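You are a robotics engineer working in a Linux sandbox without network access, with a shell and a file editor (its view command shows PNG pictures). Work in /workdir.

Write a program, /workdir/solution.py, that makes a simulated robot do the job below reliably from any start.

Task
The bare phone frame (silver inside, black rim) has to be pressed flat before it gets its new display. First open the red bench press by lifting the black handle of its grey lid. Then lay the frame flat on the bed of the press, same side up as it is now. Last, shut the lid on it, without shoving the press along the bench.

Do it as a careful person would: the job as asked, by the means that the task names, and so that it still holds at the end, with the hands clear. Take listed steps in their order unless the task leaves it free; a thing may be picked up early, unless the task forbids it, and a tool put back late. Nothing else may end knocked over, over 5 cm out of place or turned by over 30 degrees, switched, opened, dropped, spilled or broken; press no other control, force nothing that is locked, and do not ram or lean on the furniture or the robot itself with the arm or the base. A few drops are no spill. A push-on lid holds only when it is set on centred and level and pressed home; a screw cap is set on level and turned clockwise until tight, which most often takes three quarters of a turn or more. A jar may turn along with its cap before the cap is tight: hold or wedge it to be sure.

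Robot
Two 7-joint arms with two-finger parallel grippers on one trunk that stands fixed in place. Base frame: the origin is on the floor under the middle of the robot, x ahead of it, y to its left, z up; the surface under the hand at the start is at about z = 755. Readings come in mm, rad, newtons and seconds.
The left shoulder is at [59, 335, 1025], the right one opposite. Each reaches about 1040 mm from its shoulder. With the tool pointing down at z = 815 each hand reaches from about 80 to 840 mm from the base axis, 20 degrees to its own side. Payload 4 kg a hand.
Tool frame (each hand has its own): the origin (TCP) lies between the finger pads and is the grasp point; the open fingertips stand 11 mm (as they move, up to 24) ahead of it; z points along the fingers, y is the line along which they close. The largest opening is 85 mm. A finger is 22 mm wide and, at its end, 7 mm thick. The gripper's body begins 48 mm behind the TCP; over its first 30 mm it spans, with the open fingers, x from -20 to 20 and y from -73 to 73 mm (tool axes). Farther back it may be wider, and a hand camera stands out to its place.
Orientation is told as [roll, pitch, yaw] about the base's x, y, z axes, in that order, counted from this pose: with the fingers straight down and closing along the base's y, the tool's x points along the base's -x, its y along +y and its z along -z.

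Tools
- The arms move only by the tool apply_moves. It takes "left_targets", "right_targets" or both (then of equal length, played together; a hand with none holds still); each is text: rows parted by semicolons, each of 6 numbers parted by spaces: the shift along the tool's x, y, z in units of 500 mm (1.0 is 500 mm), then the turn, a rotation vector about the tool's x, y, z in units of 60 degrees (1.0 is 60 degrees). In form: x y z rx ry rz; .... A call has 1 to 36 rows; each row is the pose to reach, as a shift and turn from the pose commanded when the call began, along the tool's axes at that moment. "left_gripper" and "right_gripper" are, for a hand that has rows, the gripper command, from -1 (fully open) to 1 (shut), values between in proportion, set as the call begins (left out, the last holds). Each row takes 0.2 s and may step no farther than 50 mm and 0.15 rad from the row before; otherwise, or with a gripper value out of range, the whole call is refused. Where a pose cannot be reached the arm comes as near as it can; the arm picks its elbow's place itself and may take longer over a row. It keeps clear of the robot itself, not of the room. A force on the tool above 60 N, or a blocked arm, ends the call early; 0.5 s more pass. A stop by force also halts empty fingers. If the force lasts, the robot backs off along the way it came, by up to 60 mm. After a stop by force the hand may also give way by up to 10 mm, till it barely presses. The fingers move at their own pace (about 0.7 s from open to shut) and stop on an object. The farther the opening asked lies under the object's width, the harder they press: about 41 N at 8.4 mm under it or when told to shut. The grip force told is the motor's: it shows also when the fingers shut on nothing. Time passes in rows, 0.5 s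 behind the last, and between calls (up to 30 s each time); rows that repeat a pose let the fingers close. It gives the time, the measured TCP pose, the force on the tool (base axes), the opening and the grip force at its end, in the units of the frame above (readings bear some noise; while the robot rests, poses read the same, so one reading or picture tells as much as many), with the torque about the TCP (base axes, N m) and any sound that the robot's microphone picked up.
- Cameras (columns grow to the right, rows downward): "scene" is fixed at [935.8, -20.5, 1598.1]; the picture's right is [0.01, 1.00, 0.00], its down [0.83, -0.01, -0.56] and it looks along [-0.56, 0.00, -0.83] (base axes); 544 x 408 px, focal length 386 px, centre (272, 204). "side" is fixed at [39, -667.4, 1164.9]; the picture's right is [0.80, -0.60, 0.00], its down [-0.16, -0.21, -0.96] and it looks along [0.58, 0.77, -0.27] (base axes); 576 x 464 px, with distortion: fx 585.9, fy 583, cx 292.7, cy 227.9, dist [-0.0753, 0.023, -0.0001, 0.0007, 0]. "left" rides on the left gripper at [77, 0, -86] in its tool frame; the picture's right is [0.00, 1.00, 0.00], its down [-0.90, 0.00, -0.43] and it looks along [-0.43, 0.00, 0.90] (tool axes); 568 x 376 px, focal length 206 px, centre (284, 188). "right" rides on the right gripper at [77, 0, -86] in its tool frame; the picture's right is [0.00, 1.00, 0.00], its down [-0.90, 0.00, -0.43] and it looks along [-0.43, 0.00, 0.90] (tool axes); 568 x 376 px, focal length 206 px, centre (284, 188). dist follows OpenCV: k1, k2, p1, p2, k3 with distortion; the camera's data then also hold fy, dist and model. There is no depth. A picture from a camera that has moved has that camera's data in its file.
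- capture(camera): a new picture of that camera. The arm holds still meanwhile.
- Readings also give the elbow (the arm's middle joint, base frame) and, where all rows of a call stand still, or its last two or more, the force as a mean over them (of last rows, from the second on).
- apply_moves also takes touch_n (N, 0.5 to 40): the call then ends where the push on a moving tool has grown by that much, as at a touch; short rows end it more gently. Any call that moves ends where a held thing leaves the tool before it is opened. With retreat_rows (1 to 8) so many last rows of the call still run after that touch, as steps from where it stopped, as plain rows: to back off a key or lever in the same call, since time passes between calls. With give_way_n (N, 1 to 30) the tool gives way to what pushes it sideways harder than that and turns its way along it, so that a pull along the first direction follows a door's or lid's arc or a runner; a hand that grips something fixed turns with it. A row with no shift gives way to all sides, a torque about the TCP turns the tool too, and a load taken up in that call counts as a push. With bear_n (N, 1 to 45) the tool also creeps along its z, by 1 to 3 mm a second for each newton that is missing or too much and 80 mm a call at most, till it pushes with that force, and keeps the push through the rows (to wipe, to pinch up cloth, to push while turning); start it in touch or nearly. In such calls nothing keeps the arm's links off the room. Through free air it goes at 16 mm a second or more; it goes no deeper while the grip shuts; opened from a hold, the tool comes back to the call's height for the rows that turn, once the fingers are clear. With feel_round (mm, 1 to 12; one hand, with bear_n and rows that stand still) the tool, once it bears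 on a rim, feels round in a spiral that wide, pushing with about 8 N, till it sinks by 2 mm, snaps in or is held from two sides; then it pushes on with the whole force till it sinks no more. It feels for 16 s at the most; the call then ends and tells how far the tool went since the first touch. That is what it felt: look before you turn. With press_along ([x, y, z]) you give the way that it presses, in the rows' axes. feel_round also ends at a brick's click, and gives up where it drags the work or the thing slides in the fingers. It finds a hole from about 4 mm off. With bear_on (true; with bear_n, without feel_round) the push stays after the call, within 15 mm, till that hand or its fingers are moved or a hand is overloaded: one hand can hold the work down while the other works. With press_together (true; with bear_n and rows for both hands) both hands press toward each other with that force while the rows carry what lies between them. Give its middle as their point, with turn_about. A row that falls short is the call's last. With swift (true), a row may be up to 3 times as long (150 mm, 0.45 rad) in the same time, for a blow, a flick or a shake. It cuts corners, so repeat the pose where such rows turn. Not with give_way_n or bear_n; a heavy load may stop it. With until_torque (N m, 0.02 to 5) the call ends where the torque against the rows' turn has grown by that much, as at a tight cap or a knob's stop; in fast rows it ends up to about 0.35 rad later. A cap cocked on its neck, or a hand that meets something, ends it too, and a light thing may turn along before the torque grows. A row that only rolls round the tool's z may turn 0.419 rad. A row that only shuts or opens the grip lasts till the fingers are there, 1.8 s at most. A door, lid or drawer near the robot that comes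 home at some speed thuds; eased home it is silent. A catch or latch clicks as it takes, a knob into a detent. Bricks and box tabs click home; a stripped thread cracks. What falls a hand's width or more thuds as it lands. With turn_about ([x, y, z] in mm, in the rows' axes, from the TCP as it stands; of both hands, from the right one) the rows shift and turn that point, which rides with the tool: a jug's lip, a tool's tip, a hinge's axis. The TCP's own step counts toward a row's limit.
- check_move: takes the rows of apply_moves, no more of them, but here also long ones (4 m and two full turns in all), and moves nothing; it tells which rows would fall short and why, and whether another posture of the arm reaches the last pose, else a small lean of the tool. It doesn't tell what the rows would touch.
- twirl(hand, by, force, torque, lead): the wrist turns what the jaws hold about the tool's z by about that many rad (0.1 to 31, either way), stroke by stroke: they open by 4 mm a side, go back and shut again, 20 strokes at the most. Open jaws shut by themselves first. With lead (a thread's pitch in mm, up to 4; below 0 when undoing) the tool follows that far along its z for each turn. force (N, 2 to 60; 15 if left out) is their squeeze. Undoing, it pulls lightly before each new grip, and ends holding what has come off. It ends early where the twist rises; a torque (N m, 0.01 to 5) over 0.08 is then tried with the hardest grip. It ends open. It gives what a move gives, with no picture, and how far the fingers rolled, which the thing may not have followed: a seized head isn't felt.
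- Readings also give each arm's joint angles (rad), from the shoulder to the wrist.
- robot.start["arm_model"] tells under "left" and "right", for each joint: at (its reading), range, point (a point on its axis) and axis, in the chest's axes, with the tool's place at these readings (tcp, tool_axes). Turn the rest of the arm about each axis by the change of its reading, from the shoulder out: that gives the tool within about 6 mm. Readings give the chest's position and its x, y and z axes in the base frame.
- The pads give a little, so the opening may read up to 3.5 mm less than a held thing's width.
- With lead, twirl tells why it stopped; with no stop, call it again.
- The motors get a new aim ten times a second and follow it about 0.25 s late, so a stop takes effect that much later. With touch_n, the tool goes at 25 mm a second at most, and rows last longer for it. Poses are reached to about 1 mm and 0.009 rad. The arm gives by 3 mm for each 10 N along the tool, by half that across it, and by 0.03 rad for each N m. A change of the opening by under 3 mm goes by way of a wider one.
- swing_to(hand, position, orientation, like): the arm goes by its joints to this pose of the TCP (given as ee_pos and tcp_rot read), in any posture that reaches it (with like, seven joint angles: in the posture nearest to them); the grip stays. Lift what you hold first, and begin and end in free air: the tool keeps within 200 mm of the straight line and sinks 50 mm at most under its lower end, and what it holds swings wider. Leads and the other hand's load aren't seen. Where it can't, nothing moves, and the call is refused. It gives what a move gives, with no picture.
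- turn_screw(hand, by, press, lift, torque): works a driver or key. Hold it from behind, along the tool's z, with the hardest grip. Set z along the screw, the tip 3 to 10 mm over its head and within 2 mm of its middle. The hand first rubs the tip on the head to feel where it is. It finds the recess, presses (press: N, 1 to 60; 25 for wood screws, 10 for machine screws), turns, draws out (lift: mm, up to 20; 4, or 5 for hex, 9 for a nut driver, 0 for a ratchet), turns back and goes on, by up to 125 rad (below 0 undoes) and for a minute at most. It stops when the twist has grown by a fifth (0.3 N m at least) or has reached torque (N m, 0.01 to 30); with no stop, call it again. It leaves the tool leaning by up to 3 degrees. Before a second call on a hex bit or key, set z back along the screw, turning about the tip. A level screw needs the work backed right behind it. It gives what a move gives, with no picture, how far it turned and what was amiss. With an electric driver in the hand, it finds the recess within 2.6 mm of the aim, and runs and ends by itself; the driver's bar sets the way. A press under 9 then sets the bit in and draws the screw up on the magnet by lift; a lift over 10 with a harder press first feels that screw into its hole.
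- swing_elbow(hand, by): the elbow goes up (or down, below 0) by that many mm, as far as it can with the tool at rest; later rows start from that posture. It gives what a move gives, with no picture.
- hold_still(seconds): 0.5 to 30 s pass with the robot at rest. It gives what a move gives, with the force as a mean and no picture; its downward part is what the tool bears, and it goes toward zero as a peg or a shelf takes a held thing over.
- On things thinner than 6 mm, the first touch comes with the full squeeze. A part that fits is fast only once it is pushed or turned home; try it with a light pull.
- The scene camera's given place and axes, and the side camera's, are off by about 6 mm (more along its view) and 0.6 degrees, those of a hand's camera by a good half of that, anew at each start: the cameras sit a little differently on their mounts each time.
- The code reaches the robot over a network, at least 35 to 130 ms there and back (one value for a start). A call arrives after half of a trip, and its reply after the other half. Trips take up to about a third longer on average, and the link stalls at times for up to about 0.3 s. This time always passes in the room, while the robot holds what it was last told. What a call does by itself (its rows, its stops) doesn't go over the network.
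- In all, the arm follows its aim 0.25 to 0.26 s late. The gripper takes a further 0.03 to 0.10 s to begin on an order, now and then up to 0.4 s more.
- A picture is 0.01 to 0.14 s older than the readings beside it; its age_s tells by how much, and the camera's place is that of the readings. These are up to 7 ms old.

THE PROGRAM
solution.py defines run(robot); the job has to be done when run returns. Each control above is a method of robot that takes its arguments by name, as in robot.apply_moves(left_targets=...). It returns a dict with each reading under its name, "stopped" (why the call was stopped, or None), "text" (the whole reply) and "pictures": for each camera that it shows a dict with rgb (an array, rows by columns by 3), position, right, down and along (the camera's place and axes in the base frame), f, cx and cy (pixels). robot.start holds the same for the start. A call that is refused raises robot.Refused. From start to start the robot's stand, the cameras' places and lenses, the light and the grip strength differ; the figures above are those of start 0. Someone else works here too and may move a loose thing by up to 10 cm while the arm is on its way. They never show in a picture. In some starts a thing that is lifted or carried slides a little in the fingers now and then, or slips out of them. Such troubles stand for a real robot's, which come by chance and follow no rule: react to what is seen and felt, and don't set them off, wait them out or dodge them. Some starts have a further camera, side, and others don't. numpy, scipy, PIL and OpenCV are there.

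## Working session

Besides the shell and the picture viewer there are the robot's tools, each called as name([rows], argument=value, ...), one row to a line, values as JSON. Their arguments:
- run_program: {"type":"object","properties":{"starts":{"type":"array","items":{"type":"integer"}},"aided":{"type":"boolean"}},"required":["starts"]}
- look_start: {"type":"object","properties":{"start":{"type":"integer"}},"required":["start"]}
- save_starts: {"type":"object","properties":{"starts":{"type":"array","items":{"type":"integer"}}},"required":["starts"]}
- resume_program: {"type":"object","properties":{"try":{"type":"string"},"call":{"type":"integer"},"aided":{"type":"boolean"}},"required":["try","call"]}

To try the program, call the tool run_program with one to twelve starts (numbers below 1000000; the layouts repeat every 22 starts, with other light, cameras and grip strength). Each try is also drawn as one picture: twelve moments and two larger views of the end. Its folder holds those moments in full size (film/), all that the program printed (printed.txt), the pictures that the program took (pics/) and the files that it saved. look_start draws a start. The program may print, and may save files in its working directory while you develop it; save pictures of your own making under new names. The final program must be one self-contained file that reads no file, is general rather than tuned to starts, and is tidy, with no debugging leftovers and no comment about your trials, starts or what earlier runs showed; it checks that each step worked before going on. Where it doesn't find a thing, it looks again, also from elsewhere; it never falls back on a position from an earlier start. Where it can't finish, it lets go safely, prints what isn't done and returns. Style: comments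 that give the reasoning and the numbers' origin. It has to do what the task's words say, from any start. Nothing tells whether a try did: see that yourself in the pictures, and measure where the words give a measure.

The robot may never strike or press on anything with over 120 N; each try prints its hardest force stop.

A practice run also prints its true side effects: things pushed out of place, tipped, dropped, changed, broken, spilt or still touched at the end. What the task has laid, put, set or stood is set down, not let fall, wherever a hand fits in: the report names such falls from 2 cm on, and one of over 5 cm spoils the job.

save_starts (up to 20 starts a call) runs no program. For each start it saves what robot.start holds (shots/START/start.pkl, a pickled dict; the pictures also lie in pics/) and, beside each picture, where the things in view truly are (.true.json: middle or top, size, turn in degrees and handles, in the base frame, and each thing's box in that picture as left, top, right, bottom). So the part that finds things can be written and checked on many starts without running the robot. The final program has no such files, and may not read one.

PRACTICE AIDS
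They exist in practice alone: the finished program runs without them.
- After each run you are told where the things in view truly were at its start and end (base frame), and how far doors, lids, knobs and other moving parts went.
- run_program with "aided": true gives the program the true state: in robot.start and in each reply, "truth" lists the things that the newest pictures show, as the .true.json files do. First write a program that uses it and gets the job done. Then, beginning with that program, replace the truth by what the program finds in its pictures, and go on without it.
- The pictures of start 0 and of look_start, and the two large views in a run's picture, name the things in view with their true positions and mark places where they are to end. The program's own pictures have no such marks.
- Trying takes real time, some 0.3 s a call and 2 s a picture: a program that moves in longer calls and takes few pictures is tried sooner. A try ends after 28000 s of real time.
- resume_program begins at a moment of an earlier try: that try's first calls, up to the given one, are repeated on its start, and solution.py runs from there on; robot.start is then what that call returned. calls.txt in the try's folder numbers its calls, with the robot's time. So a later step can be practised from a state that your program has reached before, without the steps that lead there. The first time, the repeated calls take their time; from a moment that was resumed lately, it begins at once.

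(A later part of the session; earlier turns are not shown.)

run_program(starts=[40,41,42,43,44,45,46,47,48,49])

```text
start 40: the program ran to its end; ended at 153 s after 82 calls; force stops 0; side effects: none; picture: runs/018_start40/film.png
truly, at the start (base frame, mm): press lid middle [370.0, 10.0, 790.0], turned to -4.0 degrees (shut 0.0, open 110.0); phone frame middle [695.0, 20.0, 795.0], turned 90.0 degrees; press bed top [364.0, 10.0, 774.0], turned 90.0 degrees; spray head middle [751.0, -205.0, 884.0], turned 128.0 degrees; steel screw dish middle [527.0, -150.0, 768.0], turned 90.0 degrees; spray trigger middle [765.0, -222.0, 952.0], turned to -0.0 degrees (shut 0.0, open 22.0); glue tin middle [525.0, -235.0, 769.0], turned -90.0 degrees; tape roll middle [662.0, -205.0, 770.0], turned 90.0 degrees; glass cleaner bottle middle [740.0, -190.0, 856.0], turned 128.0 degrees; small black battery middle [667.0, -150.0, 762.0], turned 82.0 degrees; blue glue brush middle [505.0, -19.0, 763.0], turned 92.0 degrees; steel tweezers middle [523.0, 110.0, 763.0], turned 86.0 degrees; tweezer arm middle [526.0, 99.0, 763.0], turned to -0.0 degrees (shut 0.0, open 4.0); bonding press middle [363.0, 10.0, 777.0], turned -90.0 degrees; white usb adapter middle [762.0, -240.0, 763.0], turned 90.0 degrees; laptop lid middle [729.0, 67.0, 788.0], turned to -0.0 degrees (shut 0.0, open 130.0)
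truly, at the end (base frame, mm): press lid middle [369.0, 10.0, 793.0], turned to -0.3 degrees (shut 0.0, open 110.0); phone frame middle [365.0, 11.0, 778.0], turned 90.0 degrees; press bed top [364.0, 10.0, 774.0], turned 90.0 degrees; bonding press middle [363.0, 10.0, 777.0], turned -90.0 degrees; steel tweezers middle [523.0, 110.0, 763.0], turned 86.0 degrees; tweezer arm middle [526.0, 99.0, 763.0], turned to -0.0 degrees (shut 0.0, open 4.0); blue glue brush middle [505.0, -19.0, 763.0], turned 92.0 degrees; steel screw dish middle [527.0, -150.0, 768.0], turned 90.0 degrees; wireless charging pad middle [530.0, -550.0, 770.0], turned -90.0 degrees; glue tin middle [525.0, -235.0, 769.0], turned -90.0 degrees; laptop lid middle [729.0, 67.0, 788.0], turned to -0.0 degrees (shut 0.0, open 130.0); test button middle [500.0, -660.0, 775.0], slid to -0.0 (shut 0.0, open 2.0); grey laptop middle [729.0, 67.0, 771.0], turned 85.0 degrees; small black battery middle [667.0, -150.0, 762.0], turned 82.0 degrees; spray head middle [751.0, -205.0, 884.0], turned 128.0 degrees
truly, parts that move: press lid turns from 0 (shut) to 110 (open) degrees: -4 at the start, -4 to 110 on the way, -0.3 at the end; spray trigger turns from 0 (shut) to 22 (open) degrees: -0 at the start, -0 to -0 on the way, -0 at the end; tweezer arm turns from 0 (shut) to 4 (open) degrees: -0 at the start, -0 to -0 on the way, -0 at the end; laptop lid turns from 0 (shut) to 130 (open) degrees: -0 at the start, -0 to -0 on the way, -0 at the end; new phone display flex cable turns from 0 (shut) to 170 (open) degrees: -0 at the start, -0 to -0 on the way, -0 at the end; test button slides from 0 (shut) to 2 (open) mm: -0 at the start, -0 to -0 on the way, -0 at the end

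start 41: the program ran to its end; ended at 208 s after 116 calls; force stops 0; side effects: none; picture: runs/018_start41/film.png
truly, at the start (base frame, mm): press lid middle [370.0, 10.0, 790.0], turned to -4.0 degrees (shut 0.0, open 110.0); phone frame middle [695.0, 21.0, 795.0], turned 90.0 degrees; press bed top [364.0, 10.0, 774.0], turned 90.0 degrees; glue tin middle [525.0, -235.0, 769.0], turned -90.0 degrees; steel screw dish middle [527.0, -150.0, 768.0], turned 90.0 degrees; spray head middle [751.0, -204.0, 884.0], turned 128.0 degrees; blue glue brush middle [505.0, -18.0, 763.0], turned 92.0 degrees; bonding press middle [363.0, 10.0, 777.0], turned -90.0 degrees; spray trigger middle [765.0, -222.0, 952.0], turned to -0.0 degrees (shut 0.0, open 22.0); steel tweezers middle [523.0, 110.0, 763.0], turned 86.0 degrees; tweezer arm middle [526.0, 99.0, 763.0], turned to -0.0 degrees (shut 0.0, open 4.0); tape roll middle [662.0, -205.0, 770.0], turned 90.0 degrees; small black battery middle [667.0, -150.0, 762.0], turned 82.0 degrees; glass cleaner bottle middle [740.0, -190.0, 856.0], turned 128.0 degrees
truly, at the end (base frame, mm): press lid middle [369.0, 10.0, 793.0], turned to -0.3 degrees (shut 0.0, open 110.0); phone frame middle [363.0, 10.0, 778.0], turned 90.0 degrees; press bed top [364.0, 10.0, 774.0], turned 90.0 degrees; bonding press middle [363.0, 10.0, 777.0], turned -90.0 degrees; steel tweezers middle [523.0, 110.0, 763.0], turned 86.0 degrees; tweezer arm middle [526.0, 99.0, 763.0], turned to -0.0 degrees (shut 0.0, open 4.0); blue glue brush middle [505.0, -18.0, 763.0], turned 92.0 degrees; steel screw dish middle [527.0, -150.0, 768.0], turned 90.0 degrees; wireless charging pad middle [530.0, -550.0, 770.0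], turned -90.0 degrees; glue tin middle [525.0, -235.0, 769.0], turned -90.0 degrees; laptop lid middle [729.0, 68.0, 788.0], turned to -0.0 degrees (shut 0.0, open 130.0); grey laptop middle [729.0, 68.0, 771.0], turned 85.0 degrees; test button middle [500.0, -660.0, 775.0], slid to -0.0 (shut 0.0, open 2.0); small black battery middle [667.0, -150.0, 762.0], turned 82.0 degrees; spray head middle [751.0, -204.0, 884.0], turned 128.0 degrees
truly, parts that move: press lid turns from 0 (shut) to 110 (open) degrees: -4 at the start, -4 to 110 on the way, -0.3 at the end; spray trigger turns from 0 (shut) to 22 (open) degrees: -0 at the start, -0 to -0 on the way, -0 at the end; tweezer arm turns from 0 (shut) to 4 (open) degrees: -0 at the start, -0 to -0 on the way, -0 at the end; test button slides from 0 (shut) to 2 (open) mm: -0 at the start, -0 to -0 on the way, -0 at the end; laptop lid turns from 0 (shut) to 130 (open) degrees: -0 at the start, -0 to -0 on the way, -0 at the end

start 42: the program ran to its end; ended at 156 s after 82 calls; force stops 0; side effects: none; picture: runs/018_start42/film.png
truly, at the start (base frame, mm): press lid middle [370.0, 10.0, 790.0], turned to -4.0 degrees (shut 0.0, open 110.0); phone frame middle [695.0, 21.0, 795.0], turned 90.0 degrees; press bed top [364.0, 10.0, 774.0], turned 90.0 degrees; glue tin middle [525.0, -235.0, 769.0], turned -90.0 degrees; steel screw dish middle [527.0, -150.0, 768.0], turned 90.0 degrees; spray head middle [751.0, -204.0, 884.0], turned 128.0 degrees; steel tweezers middle [523.0, 110.0, 763.0], turned 86.0 degrees; tweezer arm middle [526.0, 99.0, 763.0], turned to -0.0 degrees (shut 0.0, open 4.0); spray trigger middle [765.0, -222.0, 952.0], turned to -0.0 degrees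 (shut 0.0, open 22.0); bonding press middle [363.0, 10.0, 777.0], turned -90.0 degrees; blue glue brush middle [505.0, -18.0, 763.0], turned 92.0 degrees; tape roll middle [662.0, -205.0, 770.0], turned 90.0 degrees; glass cleaner bottle middle [740.0, -190.0, 856.0], turned 128.0 degrees; small black battery middle [667.0, -150.0, 762.0], turned 82.0 degrees
truly, at the end (base frame, mm): press lid middle [369.0, 10.0, 793.0], turned to -0.3 degrees (shut 0.0, open 110.0); phone frame middle [365.0, 10.0, 778.0], turned 90.0 degrees; press bed top [364.0, 10.0, 774.0], turned 90.0 degrees; bonding press middle [363.0, 10.0, 777.0], turned -90.0 degrees; steel tweezers middle [523.0, 110.0, 763.0], turned 86.0 degrees; tweezer arm middle [526.0, 99.0, 763.0], turned to -0.0 degrees (shut 0.0, open 4.0); blue glue brush middle [505.0, -18.0, 763.0], turned 92.0 degrees; steel screw dish middle [527.0, -150.0, 768.0], turned 90.0 degrees; wireless charging pad middle [530.0, -550.0, 770.0], turned -90.0 degrees; glue tin middle [525.0, -235.0, 769.0], turned -90.0 degrees; laptop lid middle [729.0, 68.0, 788.0], turned to -0.0 degrees (shut 0.0, open 130.0); test button middle [500.0, -660.0, 775.0], slid to -0.0 (shut 0.0, open 2.0); grey laptop middle [729.0, 68.0, 771.0], turned 85.0 degrees; small black battery middle [667.0, -150.0, 762.0], turned 82.0 degrees; spray head middle [751.0, -204.0, 884.0], turned 128.0 degrees
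truly, parts that move: press lid turns from 0 (shut) to 110 (open) degrees: -4 at the start, -4 to 110 on the way, -0.3 at the end; tweezer arm turns from 0 (shut) to 4 (open) degrees: -0 at the start, -0 to -0 on the way, -0 at the end; spray trigger turns from 0 (shut) to 22 (open) degrees: -0 at the start, -0 to -0 on the way, -0 at the end; test button slides from 0 (shut) to 2 (open) mm: -0 at the start, -0 to -0 on the way, -0 at the end; laptop lid turns from 0 (shut) to 130 (open) degrees: -0 at the start, -0 to -0 on the way, -0 at the end

start 43: the program ran to its end; ended at 179 s after 99 calls; force stops 0; side effects: none; picture: runs/018_start43/film.png
truly, at the start (base frame, mm): press lid middle [370.0, 10.0, 790.0], turned to -4.0 degrees (shut 0.0, open 110.0); phone frame middle [695.0, 21.0, 795.0], turned 90.0 degrees; press bed top [364.0, 10.0, 774.0], turned 90.0 degrees; spray head middle [751.0, -204.0, 884.0], turned 128.0 degrees; glue tin middle [525.0, -235.0, 769.0], turned -90.0 degrees; steel screw dish middle [527.0, -150.0, 768.0], turned 90.0 degrees; spray trigger middle [765.0, -222.0, 952.0], turned to -0.0 degrees (shut 0.0, open 22.0); tape roll middle [662.0, -205.0, 770.0], turned 90.0 degrees; glass cleaner bottle middle [740.0, -190.0, 856.0], turned 128.0 degrees; small black battery middle [667.0, -150.0, 762.0], turned 82.0 degrees; blue glue brush middle [505.0, -18.0, 763.0], turned 92.0 degrees; steel tweezers middle [523.0, 110.0, 763.0], turned 86.0 degrees; tweezer arm middle [526.0, 99.0, 763.0], turned to -0.0 degrees (shut 0.0, open 4.0); bonding press middle [363.0, 10.0, 777.0], turned -90.0 degrees; white usb adapter middle [762.0, -240.0, 763.0], turned 90.0 degrees; wireless charging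 pad middle [530.0, -550.0, 770.0], turned -90.0 degrees
truly, at the end (base frame, mm): press lid middle [369.0, 10.0, 793.0], turned to -0.3 degrees (shut 0.0, open 110.0); phone frame middle [362.0, 11.0, 778.0], turned 90.0 degrees; press bed top [364.0, 10.0, 774.0], turned 90.0 degrees; bonding press middle [363.0, 10.0, 777.0], turned -90.0 degrees; steel tweezers middle [523.0, 110.0, 763.0], turned 86.0 degrees; tweezer arm middle [526.0, 99.0, 763.0], turned to -0.0 degrees (shut 0.0, open 4.0); blue glue brush middle [505.0, -18.0, 763.0], turned 92.0 degrees; steel screw dish middle [527.0, -150.0, 768.0], turned 90.0 degrees; wireless charging pad middle [530.0, -550.0, 770.0], turned -90.0 degrees; glue tin middle [525.0, -235.0, 769.0], turned -90.0 degrees; laptop lid middle [729.0, 68.0, 788.0], turned to -0.0 degrees (shut 0.0, open 130.0); test button middle [500.0, -660.0, 775.0], slid to -0.0 (shut 0.0, open 2.0); grey laptop middle [729.0, 68.0, 771.0], turned 85.0 degrees; small black battery middle [667.0, -150.0, 762.0], turned 82.0 degrees; spray head middle [751.0, -204.0, 884.0], turned 128.0 degrees
truly, parts that move: press lid turns from 0 (shut) to 110 (open) degrees: -4 at the start, -4 to 110 on the way, -0.3 at the end; spray trigger turns from 0 (shut) to 22 (open) degrees: -0 at the start, -0 to -0 on the way, -0 at the end; tweezer arm turns from 0 (shut) to 4 (open) degrees: -0 at the start, -0 to -0 on the way, -0 at the end; test button slides from 0 (shut) to 2 (open) mm: -0 at the start, -0 to -0 on the way, -0 at the end; laptop lid turns from 0 (shut) to 130 (open) degrees: -0 at the start, -0 to -0 on the way, -0 at the end; new phone display flex cable turns from 0 (shut) to 170 (open) degrees: -0 at the start, -0 to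 -0 on the way, -0 at the end

start 44: the program ran to its end; ended at 161 s after 82 calls; force stops 0; side effects: none; picture: runs/018_start44/film.png
truly, at the start (base frame, mm): press lid middle [420.0, 10.0, 790.0], turned to -4.0 degrees (shut 0.0, open 110.0); phone frame middle [745.0, 20.0, 795.0], turned 90.0 degrees; press bed top [414.0, 10.0, 774.0], turned 90.0 degrees; glue tin middle [575.0, -235.0, 769.0], turned -90.0 degrees; steel screw dish middle [577.0, -150.0, 768.0], turned 90.0 degrees; spray head middle [801.0, -205.0, 884.0], turned 128.0 degrees; spray trigger middle [815.0, -222.0, 952.0], turned to -0.0 degrees (shut 0.0, open 22.0); blue glue brush middle [555.0, -19.0, 763.0], turned 92.0 degrees; tape roll middle [712.0, -205.0, 770.0], turned 90.0 degrees; small black battery middle [717.0, -150.0, 762.0], turned 82.0 degrees; glass cleaner bottle middle [790.0, -190.0, 856.0], turned 128.0 degrees; bonding press middle [413.0, 10.0, 777.0], turned -90.0 degrees; steel tweezers middle [573.0, 110.0, 763.0], turned 86.0 degrees; tweezer arm middle [576.0, 99.0, 763.0], turned to -0.0 degrees (shut 0.0, open 4.0); white usb adapter middle [812.0, -240.0, 763.0], turned 90.0 degrees; yellow screen guard pack middle [847.0, -182.0, 761.0], turned 88.0 degrees
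truly, at the end (base frame, mm): press lid middle [419.0, 10.0, 793.0], turned to -0.3 degrees (shut 0.0, open 110.0); phone frame middle [414.0, 10.0, 778.0], turned 90.0 degrees; press bed top [414.0, 10.0, 774.0], turned 90.0 degrees; bonding press middle [413.0, 10.0, 777.0], turned -90.0 degrees; steel tweezers middle [573.0, 110.0, 763.0], turned 86.0 degrees; tweezer arm middle [576.0, 99.0, 763.0], turned to -0.0 degrees (shut 0.0, open 4.0); blue glue brush middle [555.0, -19.0, 763.0], turned 92.0 degrees; steel screw dish middle [577.0, -150.0, 768.0], turned 90.0 degrees; wireless charging pad middle [580.0, -550.0, 770.0], turned -90.0 degrees; laptop lid middle [779.0, 67.0, 788.0], turned to -0.0 degrees (shut 0.0, open 130.0); grey laptop middle [779.0, 67.0, 771.0], turned 85.0 degrees; glue tin middle [575.0, -235.0, 769.0], turned -90.0 degrees; test button middle [550.0, -660.0, 775.0], slid to -0.0 (shut 0.0, open 2.0); small black battery middle [717.0, -150.0, 762.0], turned 82.0 degrees; spray head middle [801.0, -205.0, 884.0], turned 128.0 degrees
truly, parts that move: press lid turns from 0 (shut) to 110 (open) degrees: -4 at the start, -4 to 110 on the way, -0.3 at the end; spray trigger turns from 0 (shut) to 22 (open) degrees: -0 at the start, -0 to -0 on the way, -0 at the end; tweezer arm turns from 0 (shut) to 4 (open) degrees: -0 at the start, -0 to -0 on the way, -0 at the end; test button slides from 0 (shut) to 2 (open) mm: -0 at the start, -0 to -0 on the way, -0 at the end; laptop lid turns from 0 (shut) to 130 (open) degrees: -0 at the start, -0 to -0 on the way, -0 at the end; new phone display flex cable turns from 0 (shut) to 170 (open) degrees: -0 at the start, -0 to -0 on the way, -0 at the end

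start 45: the program ran to its end; ended at 202 s after 116 calls; force stops 0; side effects: none; picture: runs/018_start45/film.png
truly, at the start (base frame, mm): press lid middle [370.0, -40.0, 790.0], turned to -4.0 degrees (shut 0.0, open 110.0); phone frame middle [695.0, -29.0, 795.0], turned 90.0 degrees; press bed top [364.0, -40.0, 774.0], turned 90.0 degrees; steel screw dish middle [527.0, -200.0, 768.0], turned 90.0 degrees; bonding press middle [363.0, -40.0, 777.0], turned -90.0 degrees; glue tin middle [525.0, -285.0, 769.0], turned -90.0 degrees; blue glue brush middle [505.0, -68.0, 763.0], turned 92.0 degrees; spray head middle [751.0, -254.0, 884.0], turned 128.0 degrees; steel tweezers middle [523.0, 60.0, 763.0], turned 86.0 degrees; tweezer arm middle [526.0, 49.0, 763.0], turned to -0.0 degrees (shut 0.0, open 4.0); spray trigger middle [765.0, -272.0, 952.0], turned to -0.0 degrees (shut 0.0, open 22.0); tape roll middle [662.0, -255.0, 770.0], turned 90.0 degrees; small black battery middle [667.0, -200.0, 762.0], turned 82.0 degrees; glass cleaner bottle middle [740.0, -240.0, 856.0], turned 128.0 degrees
truly, at the end (base frame, mm): press lid middle [369.0, -40.0, 793.0], turned to -0.3 degrees (shut 0.0, open 110.0); phone frame middle [366.0, -40.0, 778.0], turned 90.0 degrees; press bed top [364.0, -40.0, 774.0], turned 90.0 degrees; bonding press middle [363.0, -40.0, 777.0], turned -90.0 degrees; steel tweezers middle [523.0, 60.0, 763.0], turned 86.0 degrees; tweezer arm middle [526.0, 49.0, 763.0], turned to -0.0 degrees (shut 0.0, open 4.0); blue glue brush middle [505.0, -68.0, 763.0], turned 92.0 degrees; steel screw dish middle [527.0, -200.0, 768.0], turned 90.0 degrees; glue tin middle [525.0, -285.0, 769.0], turned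 -90.0 degrees; wireless charging pad middle [530.0, -600.0, 770.0], turned -90.0 degrees; laptop lid middle [729.0, 18.0, 788.0], turned to -0.0 degrees (shut 0.0, open 130.0); grey laptop middle [729.0, 18.0, 771.0], turned 85.0 degrees; spray head middle [751.0, -254.0, 884.0], turned 128.0 degrees; spray trigger middle [765.0, -272.0, 952.0], turned to -0.0 degrees (shut 0.0, open 22.0); small black battery middle [667.0, -200.0, 762.0], turned 82.0 degrees
truly, parts that move: press lid turns from 0 (shut) to 110 (open) degrees: -4 at the start, -4 to 110 on the way, -0.3 at the end; tweezer arm turns from 0 (shut) to 4 (open) degrees: -0 at the start, -0 to -0 on the way, -0 at the end; spray trigger turns from 0 (shut) to 22 (open) degrees: -0 at the start, -0 to -0 on the way, -0 at the end; laptop lid turns from 0 (shut) to 130 (open) degrees: -0 at the start, -0 to -0 on the way, -0 at the end

start 46: the program ran to its end; ended at 158 s after 83 calls; force stops 0; side effects: none; picture: runs/018_start46/film.png
truly, at the start (base frame, mm): press lid middle [370.0, 10.0, 790.0], turned to -4.0 degrees (shut 0.0, open 110.0); phone frame middle [695.0, 21.0, 795.0], turned 90.0 degrees; press bed top [364.0, 10.0, 774.0], turned 90.0 degrees; spray head middle [751.0, -204.0, 884.0], turned 128.0 degrees; glue tin middle [525.0, -235.0, 769.0], turned -90.0 degrees; spray trigger middle [765.0, -222.0, 952.0], turned to -0.0 degrees (shut 0.0, open 22.0); steel screw dish middle [527.0, -150.0, 768.0], turned 90.0 degrees; tape roll middle [662.0, -205.0, 770.0], turned 90.0 degrees; glass cleaner bottle middle [740.0, -190.0, 856.0], turned 128.0 degrees; small black battery middle [667.0, -150.0, 762.0], turned 82.0 degrees; steel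 tweezers middle [523.0, 110.0, 763.0], turned 86.0 degrees; tweezer arm middle [526.0, 99.0, 763.0], turned to -0.0 degrees (shut 0.0, open 4.0); blue glue brush middle [505.0, -18.0, 763.0], turned 92.0 degrees; bonding press middle [363.0, 10.0, 777.0], turned -90.0 degrees; white usb adapter middle [762.0, -240.0, 763.0], turned 90.0 degrees; wireless charging pad middle [530.0, -550.0, 770.0], turned -90.0 degrees
truly, at the end (base frame, mm): press lid middle [369.0, 10.0, 793.0], turned to -0.3 degrees (shut 0.0, open 110.0); phone frame middle [364.0, 10.0, 778.0], turned 90.0 degrees; press bed top [364.0, 10.0, 774.0], turned 90.0 degrees; bonding press middle [363.0, 10.0, 777.0], turned -90.0 degrees; steel tweezers middle [523.0, 110.0, 763.0], turned 86.0 degrees; tweezer arm middle [526.0, 99.0, 763.0], turned to -0.0 degrees (shut 0.0, open 4.0); blue glue brush middle [505.0, -18.0, 763.0], turned 92.0 degrees; steel screw dish middle [527.0, -150.0, 768.0], turned 90.0 degrees; wireless charging pad middle [530.0, -550.0, 770.0], turned -90.0 degrees; glue tin middle [525.0, -235.0, 769.0], turned -90.0 degrees; laptop lid middle [729.0, 68.0, 788.0], turned to -0.0 degrees (shut 0.0, open 130.0); test button middle [500.0, -660.0, 775.0], slid to -0.0 (shut 0.0, open 2.0); grey laptop middle [729.0, 68.0, 771.0], turned 85.0 degrees; small black battery middle [667.0, -150.0, 762.0], turned 82.0 degrees; spray head middle [751.0, -204.0, 884.0], turned 128.0 degrees
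truly, parts that move: press lid turns from 0 (shut) to 110 (open) degrees: -4 at the start, -4 to 110 on the way, -0.3 at the end; spray trigger turns from 0 (shut) to 22 (open) degrees: -0 at the start, -0 to -0 on the way, -0 at the end; tweezer arm turns from 0 (shut) to 4 (open) degrees: -0 at the start, -0 to -0 on the way, -0 at the end; test button slides from 0 (shut) to 2 (open) mm: -0 at the start, -0 to -0 on the way, -0 at the end; laptop lid turns from 0 (shut) to 130 (open) degrees: -0 at the start, -0 to -0 on the way, -0 at the end; new phone display flex cable turns from 0 (shut) to 170 (open) degrees: -0 at the start, -0 to -0 on the way, -0 at the end

start 47: the program ran to its end; ended at 182 s after 101 calls; force stops 0; side effects: none; picture: runs/018_start47/film.png
truly, at the start (base frame, mm): press lid middle [420.0, 10.0, 790.0], turned to -4.0 degrees (shut 0.0, open 110.0); phone frame middle [745.0, 20.0, 795.0], turned 90.0 degrees; press bed top [414.0, 10.0, 774.0], turned 90.0 degrees; glue tin middle [575.0, -235.0, 769.0], turned -90.0 degrees; steel screw dish middle [577.0, -150.0, 768.0], turned 90.0 degrees; spray head middle [801.0, -205.0, 884.0], turned 128.0 degrees; steel tweezers middle [573.0, 110.0, 763.0], turned 86.0 degrees; tweezer arm middle [576.0, 99.0, 763.0], turned to -0.0 degrees (shut 0.0, open 4.0); spray trigger middle [815.0, -222.0, 952.0], turned to -0.0 degrees (shut 0.0, open 22.0); blue glue brush middle [555.0, -19.0, 763.0], turned 92.0 degrees; tape roll middle [712.0, -205.0, 770.0], turned 90.0 degrees; bonding press middle [413.0, 10.0, 777.0], turned -90.0 degrees; small black battery middle [717.0, -150.0, 762.0], turned 82.0 degrees; glass cleaner bottle middle [790.0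, -190.0, 856.0], turned 128.0 degrees; laptop lid middle [779.0, 67.0, 788.0], turned to -0.0 degrees (shut 0.0, open 130.0); grey laptop middle [779.0, 67.0, 771.0], turned 85.0 degrees
truly, at the end (base frame, mm): press lid middle [419.0, 10.0, 793.0], turned to -0.3 degrees (shut 0.0, open 110.0); phone frame middle [415.0, 12.0, 778.0], turned 90.0 degrees; press bed top [414.0, 10.0, 774.0], turned 90.0 degrees; bonding press middle [413.0, 10.0, 777.0], turned -90.0 degrees; steel tweezers middle [573.0, 110.0, 763.0], turned 86.0 degrees; tweezer arm middle [576.0, 99.0, 763.0], turned to -0.0 degrees (shut 0.0, open 4.0); blue glue brush middle [555.0, -19.0, 763.0], turned 92.0 degrees; steel screw dish middle [577.0, -150.0, 768.0], turned 90.0 degrees; wireless charging pad middle [580.0, -550.0, 770.0], turned -90.0 degrees; laptop lid middle [779.0, 67.0, 788.0], turned to -0.0 degrees (shut 0.0, open 130.0); grey laptop middle [779.0, 67.0, 771.0], turned 85.0 degrees; glue tin middle [575.0, -235.0, 769.0], turned -90.0 degrees; test button middle [550.0, -660.0, 775.0], slid to -0.0 (shut 0.0, open 2.0); small black battery middle [717.0, -150.0, 762.0], turned 82.0 degrees; spray head middle [801.0, -205.0, 884.0], turned 128.0 degrees
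truly, parts that move: press lid turns from 0 (shut) to 110 (open) degrees: -4 at the start, -4 to 110 on the way, -0.3 at the end; tweezer arm turns from 0 (shut) to 4 (open) degrees: -0 at the start, -0 to -0 on the way, -0 at the end; spray trigger turns from 0 (shut) to 22 (open) degrees: -0 at the start, -0 to -0 on the way, -0 at the end; laptop lid turns from 0 (shut) to 130 (open) degrees: -0 at the start, -0 to -0 on the way, -0 at the end; test button slides from 0 (shut) to 2 (open) mm: -0 at the start, -0 to -0 on the way, -0 at the end; new phone display flex cable turns from 0 (shut) to 170 (open) degrees: -0 at the start, -0 to -0 on the way, -0 at the end

start 48: the program ran to its end; ended at 159 s after 82 calls; force stops 0; side effects: none; picture: runs/018_start48/film.png
truly, at the start (base frame, mm): press lid middle [370.0, -40.0, 790.0], turned to -4.0 degrees (shut 0.0, open 110.0); phone frame middle [695.0, -29.0, 795.0], turned 90.0 degrees; press bed top [364.0, -40.0, 774.0], turned 90.0 degrees; spray head middle [751.0, -254.0, 884.0], turned 128.0 degrees; steel screw dish middle [527.0, -200.0, 768.0], turned 90.0 degrees; spray trigger middle [765.0, -272.0, 952.0], turned to -0.0 degrees (shut 0.0, open 22.0); glue tin middle [525.0, -285.0, 769.0], turned -90.0 degrees; steel tweezers middle [523.0, 60.0, 763.0], turned 86.0 degrees; tweezer arm middle [526.0, 49.0, 763.0], turned to -0.0 degrees (shut 0.0, open 4.0); blue glue brush middle [505.0, -68.0, 763.0], turned 92.0 degrees; glass cleaner bottle middle [740.0, -240.0, 856.0], turned 128.0 degrees; tape roll middle [662.0, -255.0, 770.0], turned 90.0 degrees; small black battery middle [667.0, -200.0, 762.0], turned 82.0 degrees; bonding press middle [363.0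, -40.0, 777.0], turned -90.0 degrees; laptop lid middle [729.0, 18.0, 788.0], turned to -0.0 degrees (shut 0.0, open 130.0); grey laptop middle [729.0, 18.0, 771.0], turned 85.0 degrees
truly, at the end (base frame, mm): press lid middle [369.0, -40.0, 793.0], turned to -0.3 degrees (shut 0.0, open 110.0); phone frame middle [365.0, -39.0, 778.0], turned 90.0 degrees; press bed top [364.0, -40.0, 774.0], turned 90.0 degrees; bonding press middle [363.0, -40.0, 777.0], turned -90.0 degrees; steel tweezers middle [523.0, 60.0, 763.0], turned 86.0 degrees; tweezer arm middle [526.0, 49.0, 763.0], turned to -0.0 degrees (shut 0.0, open 4.0); blue glue brush middle [505.0, -68.0, 763.0], turned 92.0 degrees; steel screw dish middle [527.0, -200.0, 768.0], turned 90.0 degrees; glue tin middle [525.0, -285.0, 769.0], turned -90.0 degrees; wireless charging pad middle [530.0, -600.0, 770.0], turned -90.0 degrees; laptop lid middle [729.0, 18.0, 788.0], turned to -0.0 degrees (shut 0.0, open 130.0); grey laptop middle [729.0, 18.0, 771.0], turned 85.0 degrees; spray head middle [751.0, -254.0, 884.0], turned 128.0 degrees; spray trigger middle [765.0, -272.0, 952.0], turned to -0.0 degrees (shut 0.0, open 22.0); small black battery middle [667.0, -200.0, 762.0], turned 82.0 degrees
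truly, parts that move: press lid turns from 0 (shut) to 110 (open) degrees: -4 at the start, -4 to 110 on the way, -0.3 at the end; spray trigger turns from 0 (shut) to 22 (open) degrees: -0 at the start, -0 to -0 on the way, -0 at the end; tweezer arm turns from 0 (shut) to 4 (open) degrees: -0 at the start, -0 to -0 on the way, -0 at the end; laptop lid turns from 0 (shut) to 130 (open) degrees: -0 at the start, -0 to -0 on the way, -0 at the end; new phone display flex cable turns from 0 (shut) to 170 (open) degrees: -0 at the start, -0 to -0 on the way, -0 at the end

start 49: the program ran to its end; ended at 158 s after 82 calls; force stops 0; side effects: none; picture: runs/018_start49/film.png
truly, at the start (base frame, mm): press lid middle [370.0, 10.0, 790.0], turned to -4.0 degrees (shut 0.0, open 110.0); phone frame middle [695.0, 20.0, 795.0], turned 90.0 degrees; press bed top [364.0, 10.0, 774.0], turned 90.0 degrees; spray head middle [751.0, -205.0, 884.0], turned 128.0 degrees; spray trigger middle [765.0, -222.0, 952.0], turned to -0.0 degrees (shut 0.0, open 22.0); steel screw dish middle [527.0, -150.0, 768.0], turned 90.0 degrees; glue tin middle [525.0, -235.0, 769.0], turned -90.0 degrees; glass cleaner bottle middle [740.0, -190.0, 856.0], turned 128.0 degrees; tape roll middle [662.0, -205.0, 770.0], turned 90.0 degrees; blue glue brush middle [505.0, -19.0, 763.0], turned 92.0 degrees; small black battery middle [667.0, -150.0, 762.0], turned 82.0 degrees; steel tweezers middle [523.0, 110.0, 763.0], turned 86.0 degrees; tweezer arm middle [526.0, 99.0, 763.0], turned to -0.0 degrees (shut 0.0, open 4.0); bonding press middle [363.0, 10.0, 777.0], turned -90.0 degrees; white usb adapter middle [762.0, -240.0, 763.0], turned 90.0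 degrees; yellow screen guard pack middle [797.0, -182.0, 761.0], turned 88.0 degrees
truly, at the end (base frame, mm): press lid middle [369.0, 10.0, 793.0], turned to -0.3 degrees (shut 0.0, open 110.0); phone frame middle [364.0, 10.0, 778.0], turned 90.0 degrees; press bed top [364.0, 10.0, 774.0], turned 90.0 degrees; bonding press middle [363.0, 10.0, 777.0], turned -90.0 degrees; steel tweezers middle [523.0, 110.0, 763.0], turned 86.0 degrees; tweezer arm middle [526.0, 99.0, 763.0], turned to -0.0 degrees (shut 0.0, open 4.0); blue glue brush middle [505.0, -19.0, 763.0], turned 92.0 degrees; steel screw dish middle [527.0, -150.0, 768.0], turned 90.0 degrees; wireless charging pad middle [530.0, -550.0, 770.0], turned -90.0 degrees; glue tin middle [525.0, -235.0, 769.0], turned -90.0 degrees; laptop lid middle [729.0, 67.0, 788.0], turned to -0.0 degrees (shut 0.0, open 130.0); test button middle [500.0, -660.0, 775.0], slid to -0.0 (shut 0.0, open 2.0); grey laptop middle [729.0, 67.0, 771.0], turned 85.0 degrees; small black battery middle [667.0, -150.0, 762.0], turned 82.0 degrees; spray head middle [751.0, -205.0, 884.0], turned 128.0 degrees
truly, parts that move: press lid turns from 0 (shut) to 110 (open) degrees: -4 at the start, -4 to 110 on the way, -0.3 at the end; spray trigger turns from 0 (shut) to 22 (open) degrees: -0 at the start, -0 to -0 on the way, -0 at the end; tweezer arm turns from 0 (shut) to 4 (open) degrees: -0 at the start, -0 to -0 on the way, -0 at the end; laptop lid turns from 0 (shut) to 130 (open) degrees: -0 at the start, -0 to -0 on the way, -0 at the end; new phone display flex cable turns from 0 (shut) to 170 (open) degrees: -0 at the start, -0 to -0 on the way, -0 at the end; test button slides from 0 (shut) to 2 (open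) mm: -0 at the start, -0 to -0 on the way, -0 at the end
```

```bash
cd /workdir; ls runs | tail -20; for s in 40 41 42 43 44 45 46 47 48 49; do d=$(ls -d runs/018_start$s* 2>/dev/null | head -1); echo "== $d"; wc -l $d/calls.txt; cat $d/printed.txt | head -20; done
```

```text
014_start1
014_start2
014_start4
015_start2
015_start4
016_start2
016_start4
017_start10
017_start4
017_start8
018_start40
018_start41
018_start42
018_start43
018_start44
018_start45
018_start46
018_start47
018_start48
018_start49
== runs/018_start40
82 runs/018_start40/calls.txt
== runs/018_start41
116 runs/018_start41/calls.txt
== runs/018_start42
82 runs/018_start42/calls.txt
== runs/018_start43
99 runs/018_start43/calls.txt
== runs/018_start44
82 runs/018_start44/calls.txt
== runs/018_start45
116 runs/018_start45/calls.txt
== runs/018_start46
83 runs/018_start46/calls.txt
== runs/018_start47
101 runs/018_start47/calls.txt
== runs/018_start48
82 runs/018_start48/calls.txt
== runs/018_start49
82 runs/018_start49/calls.txt
```

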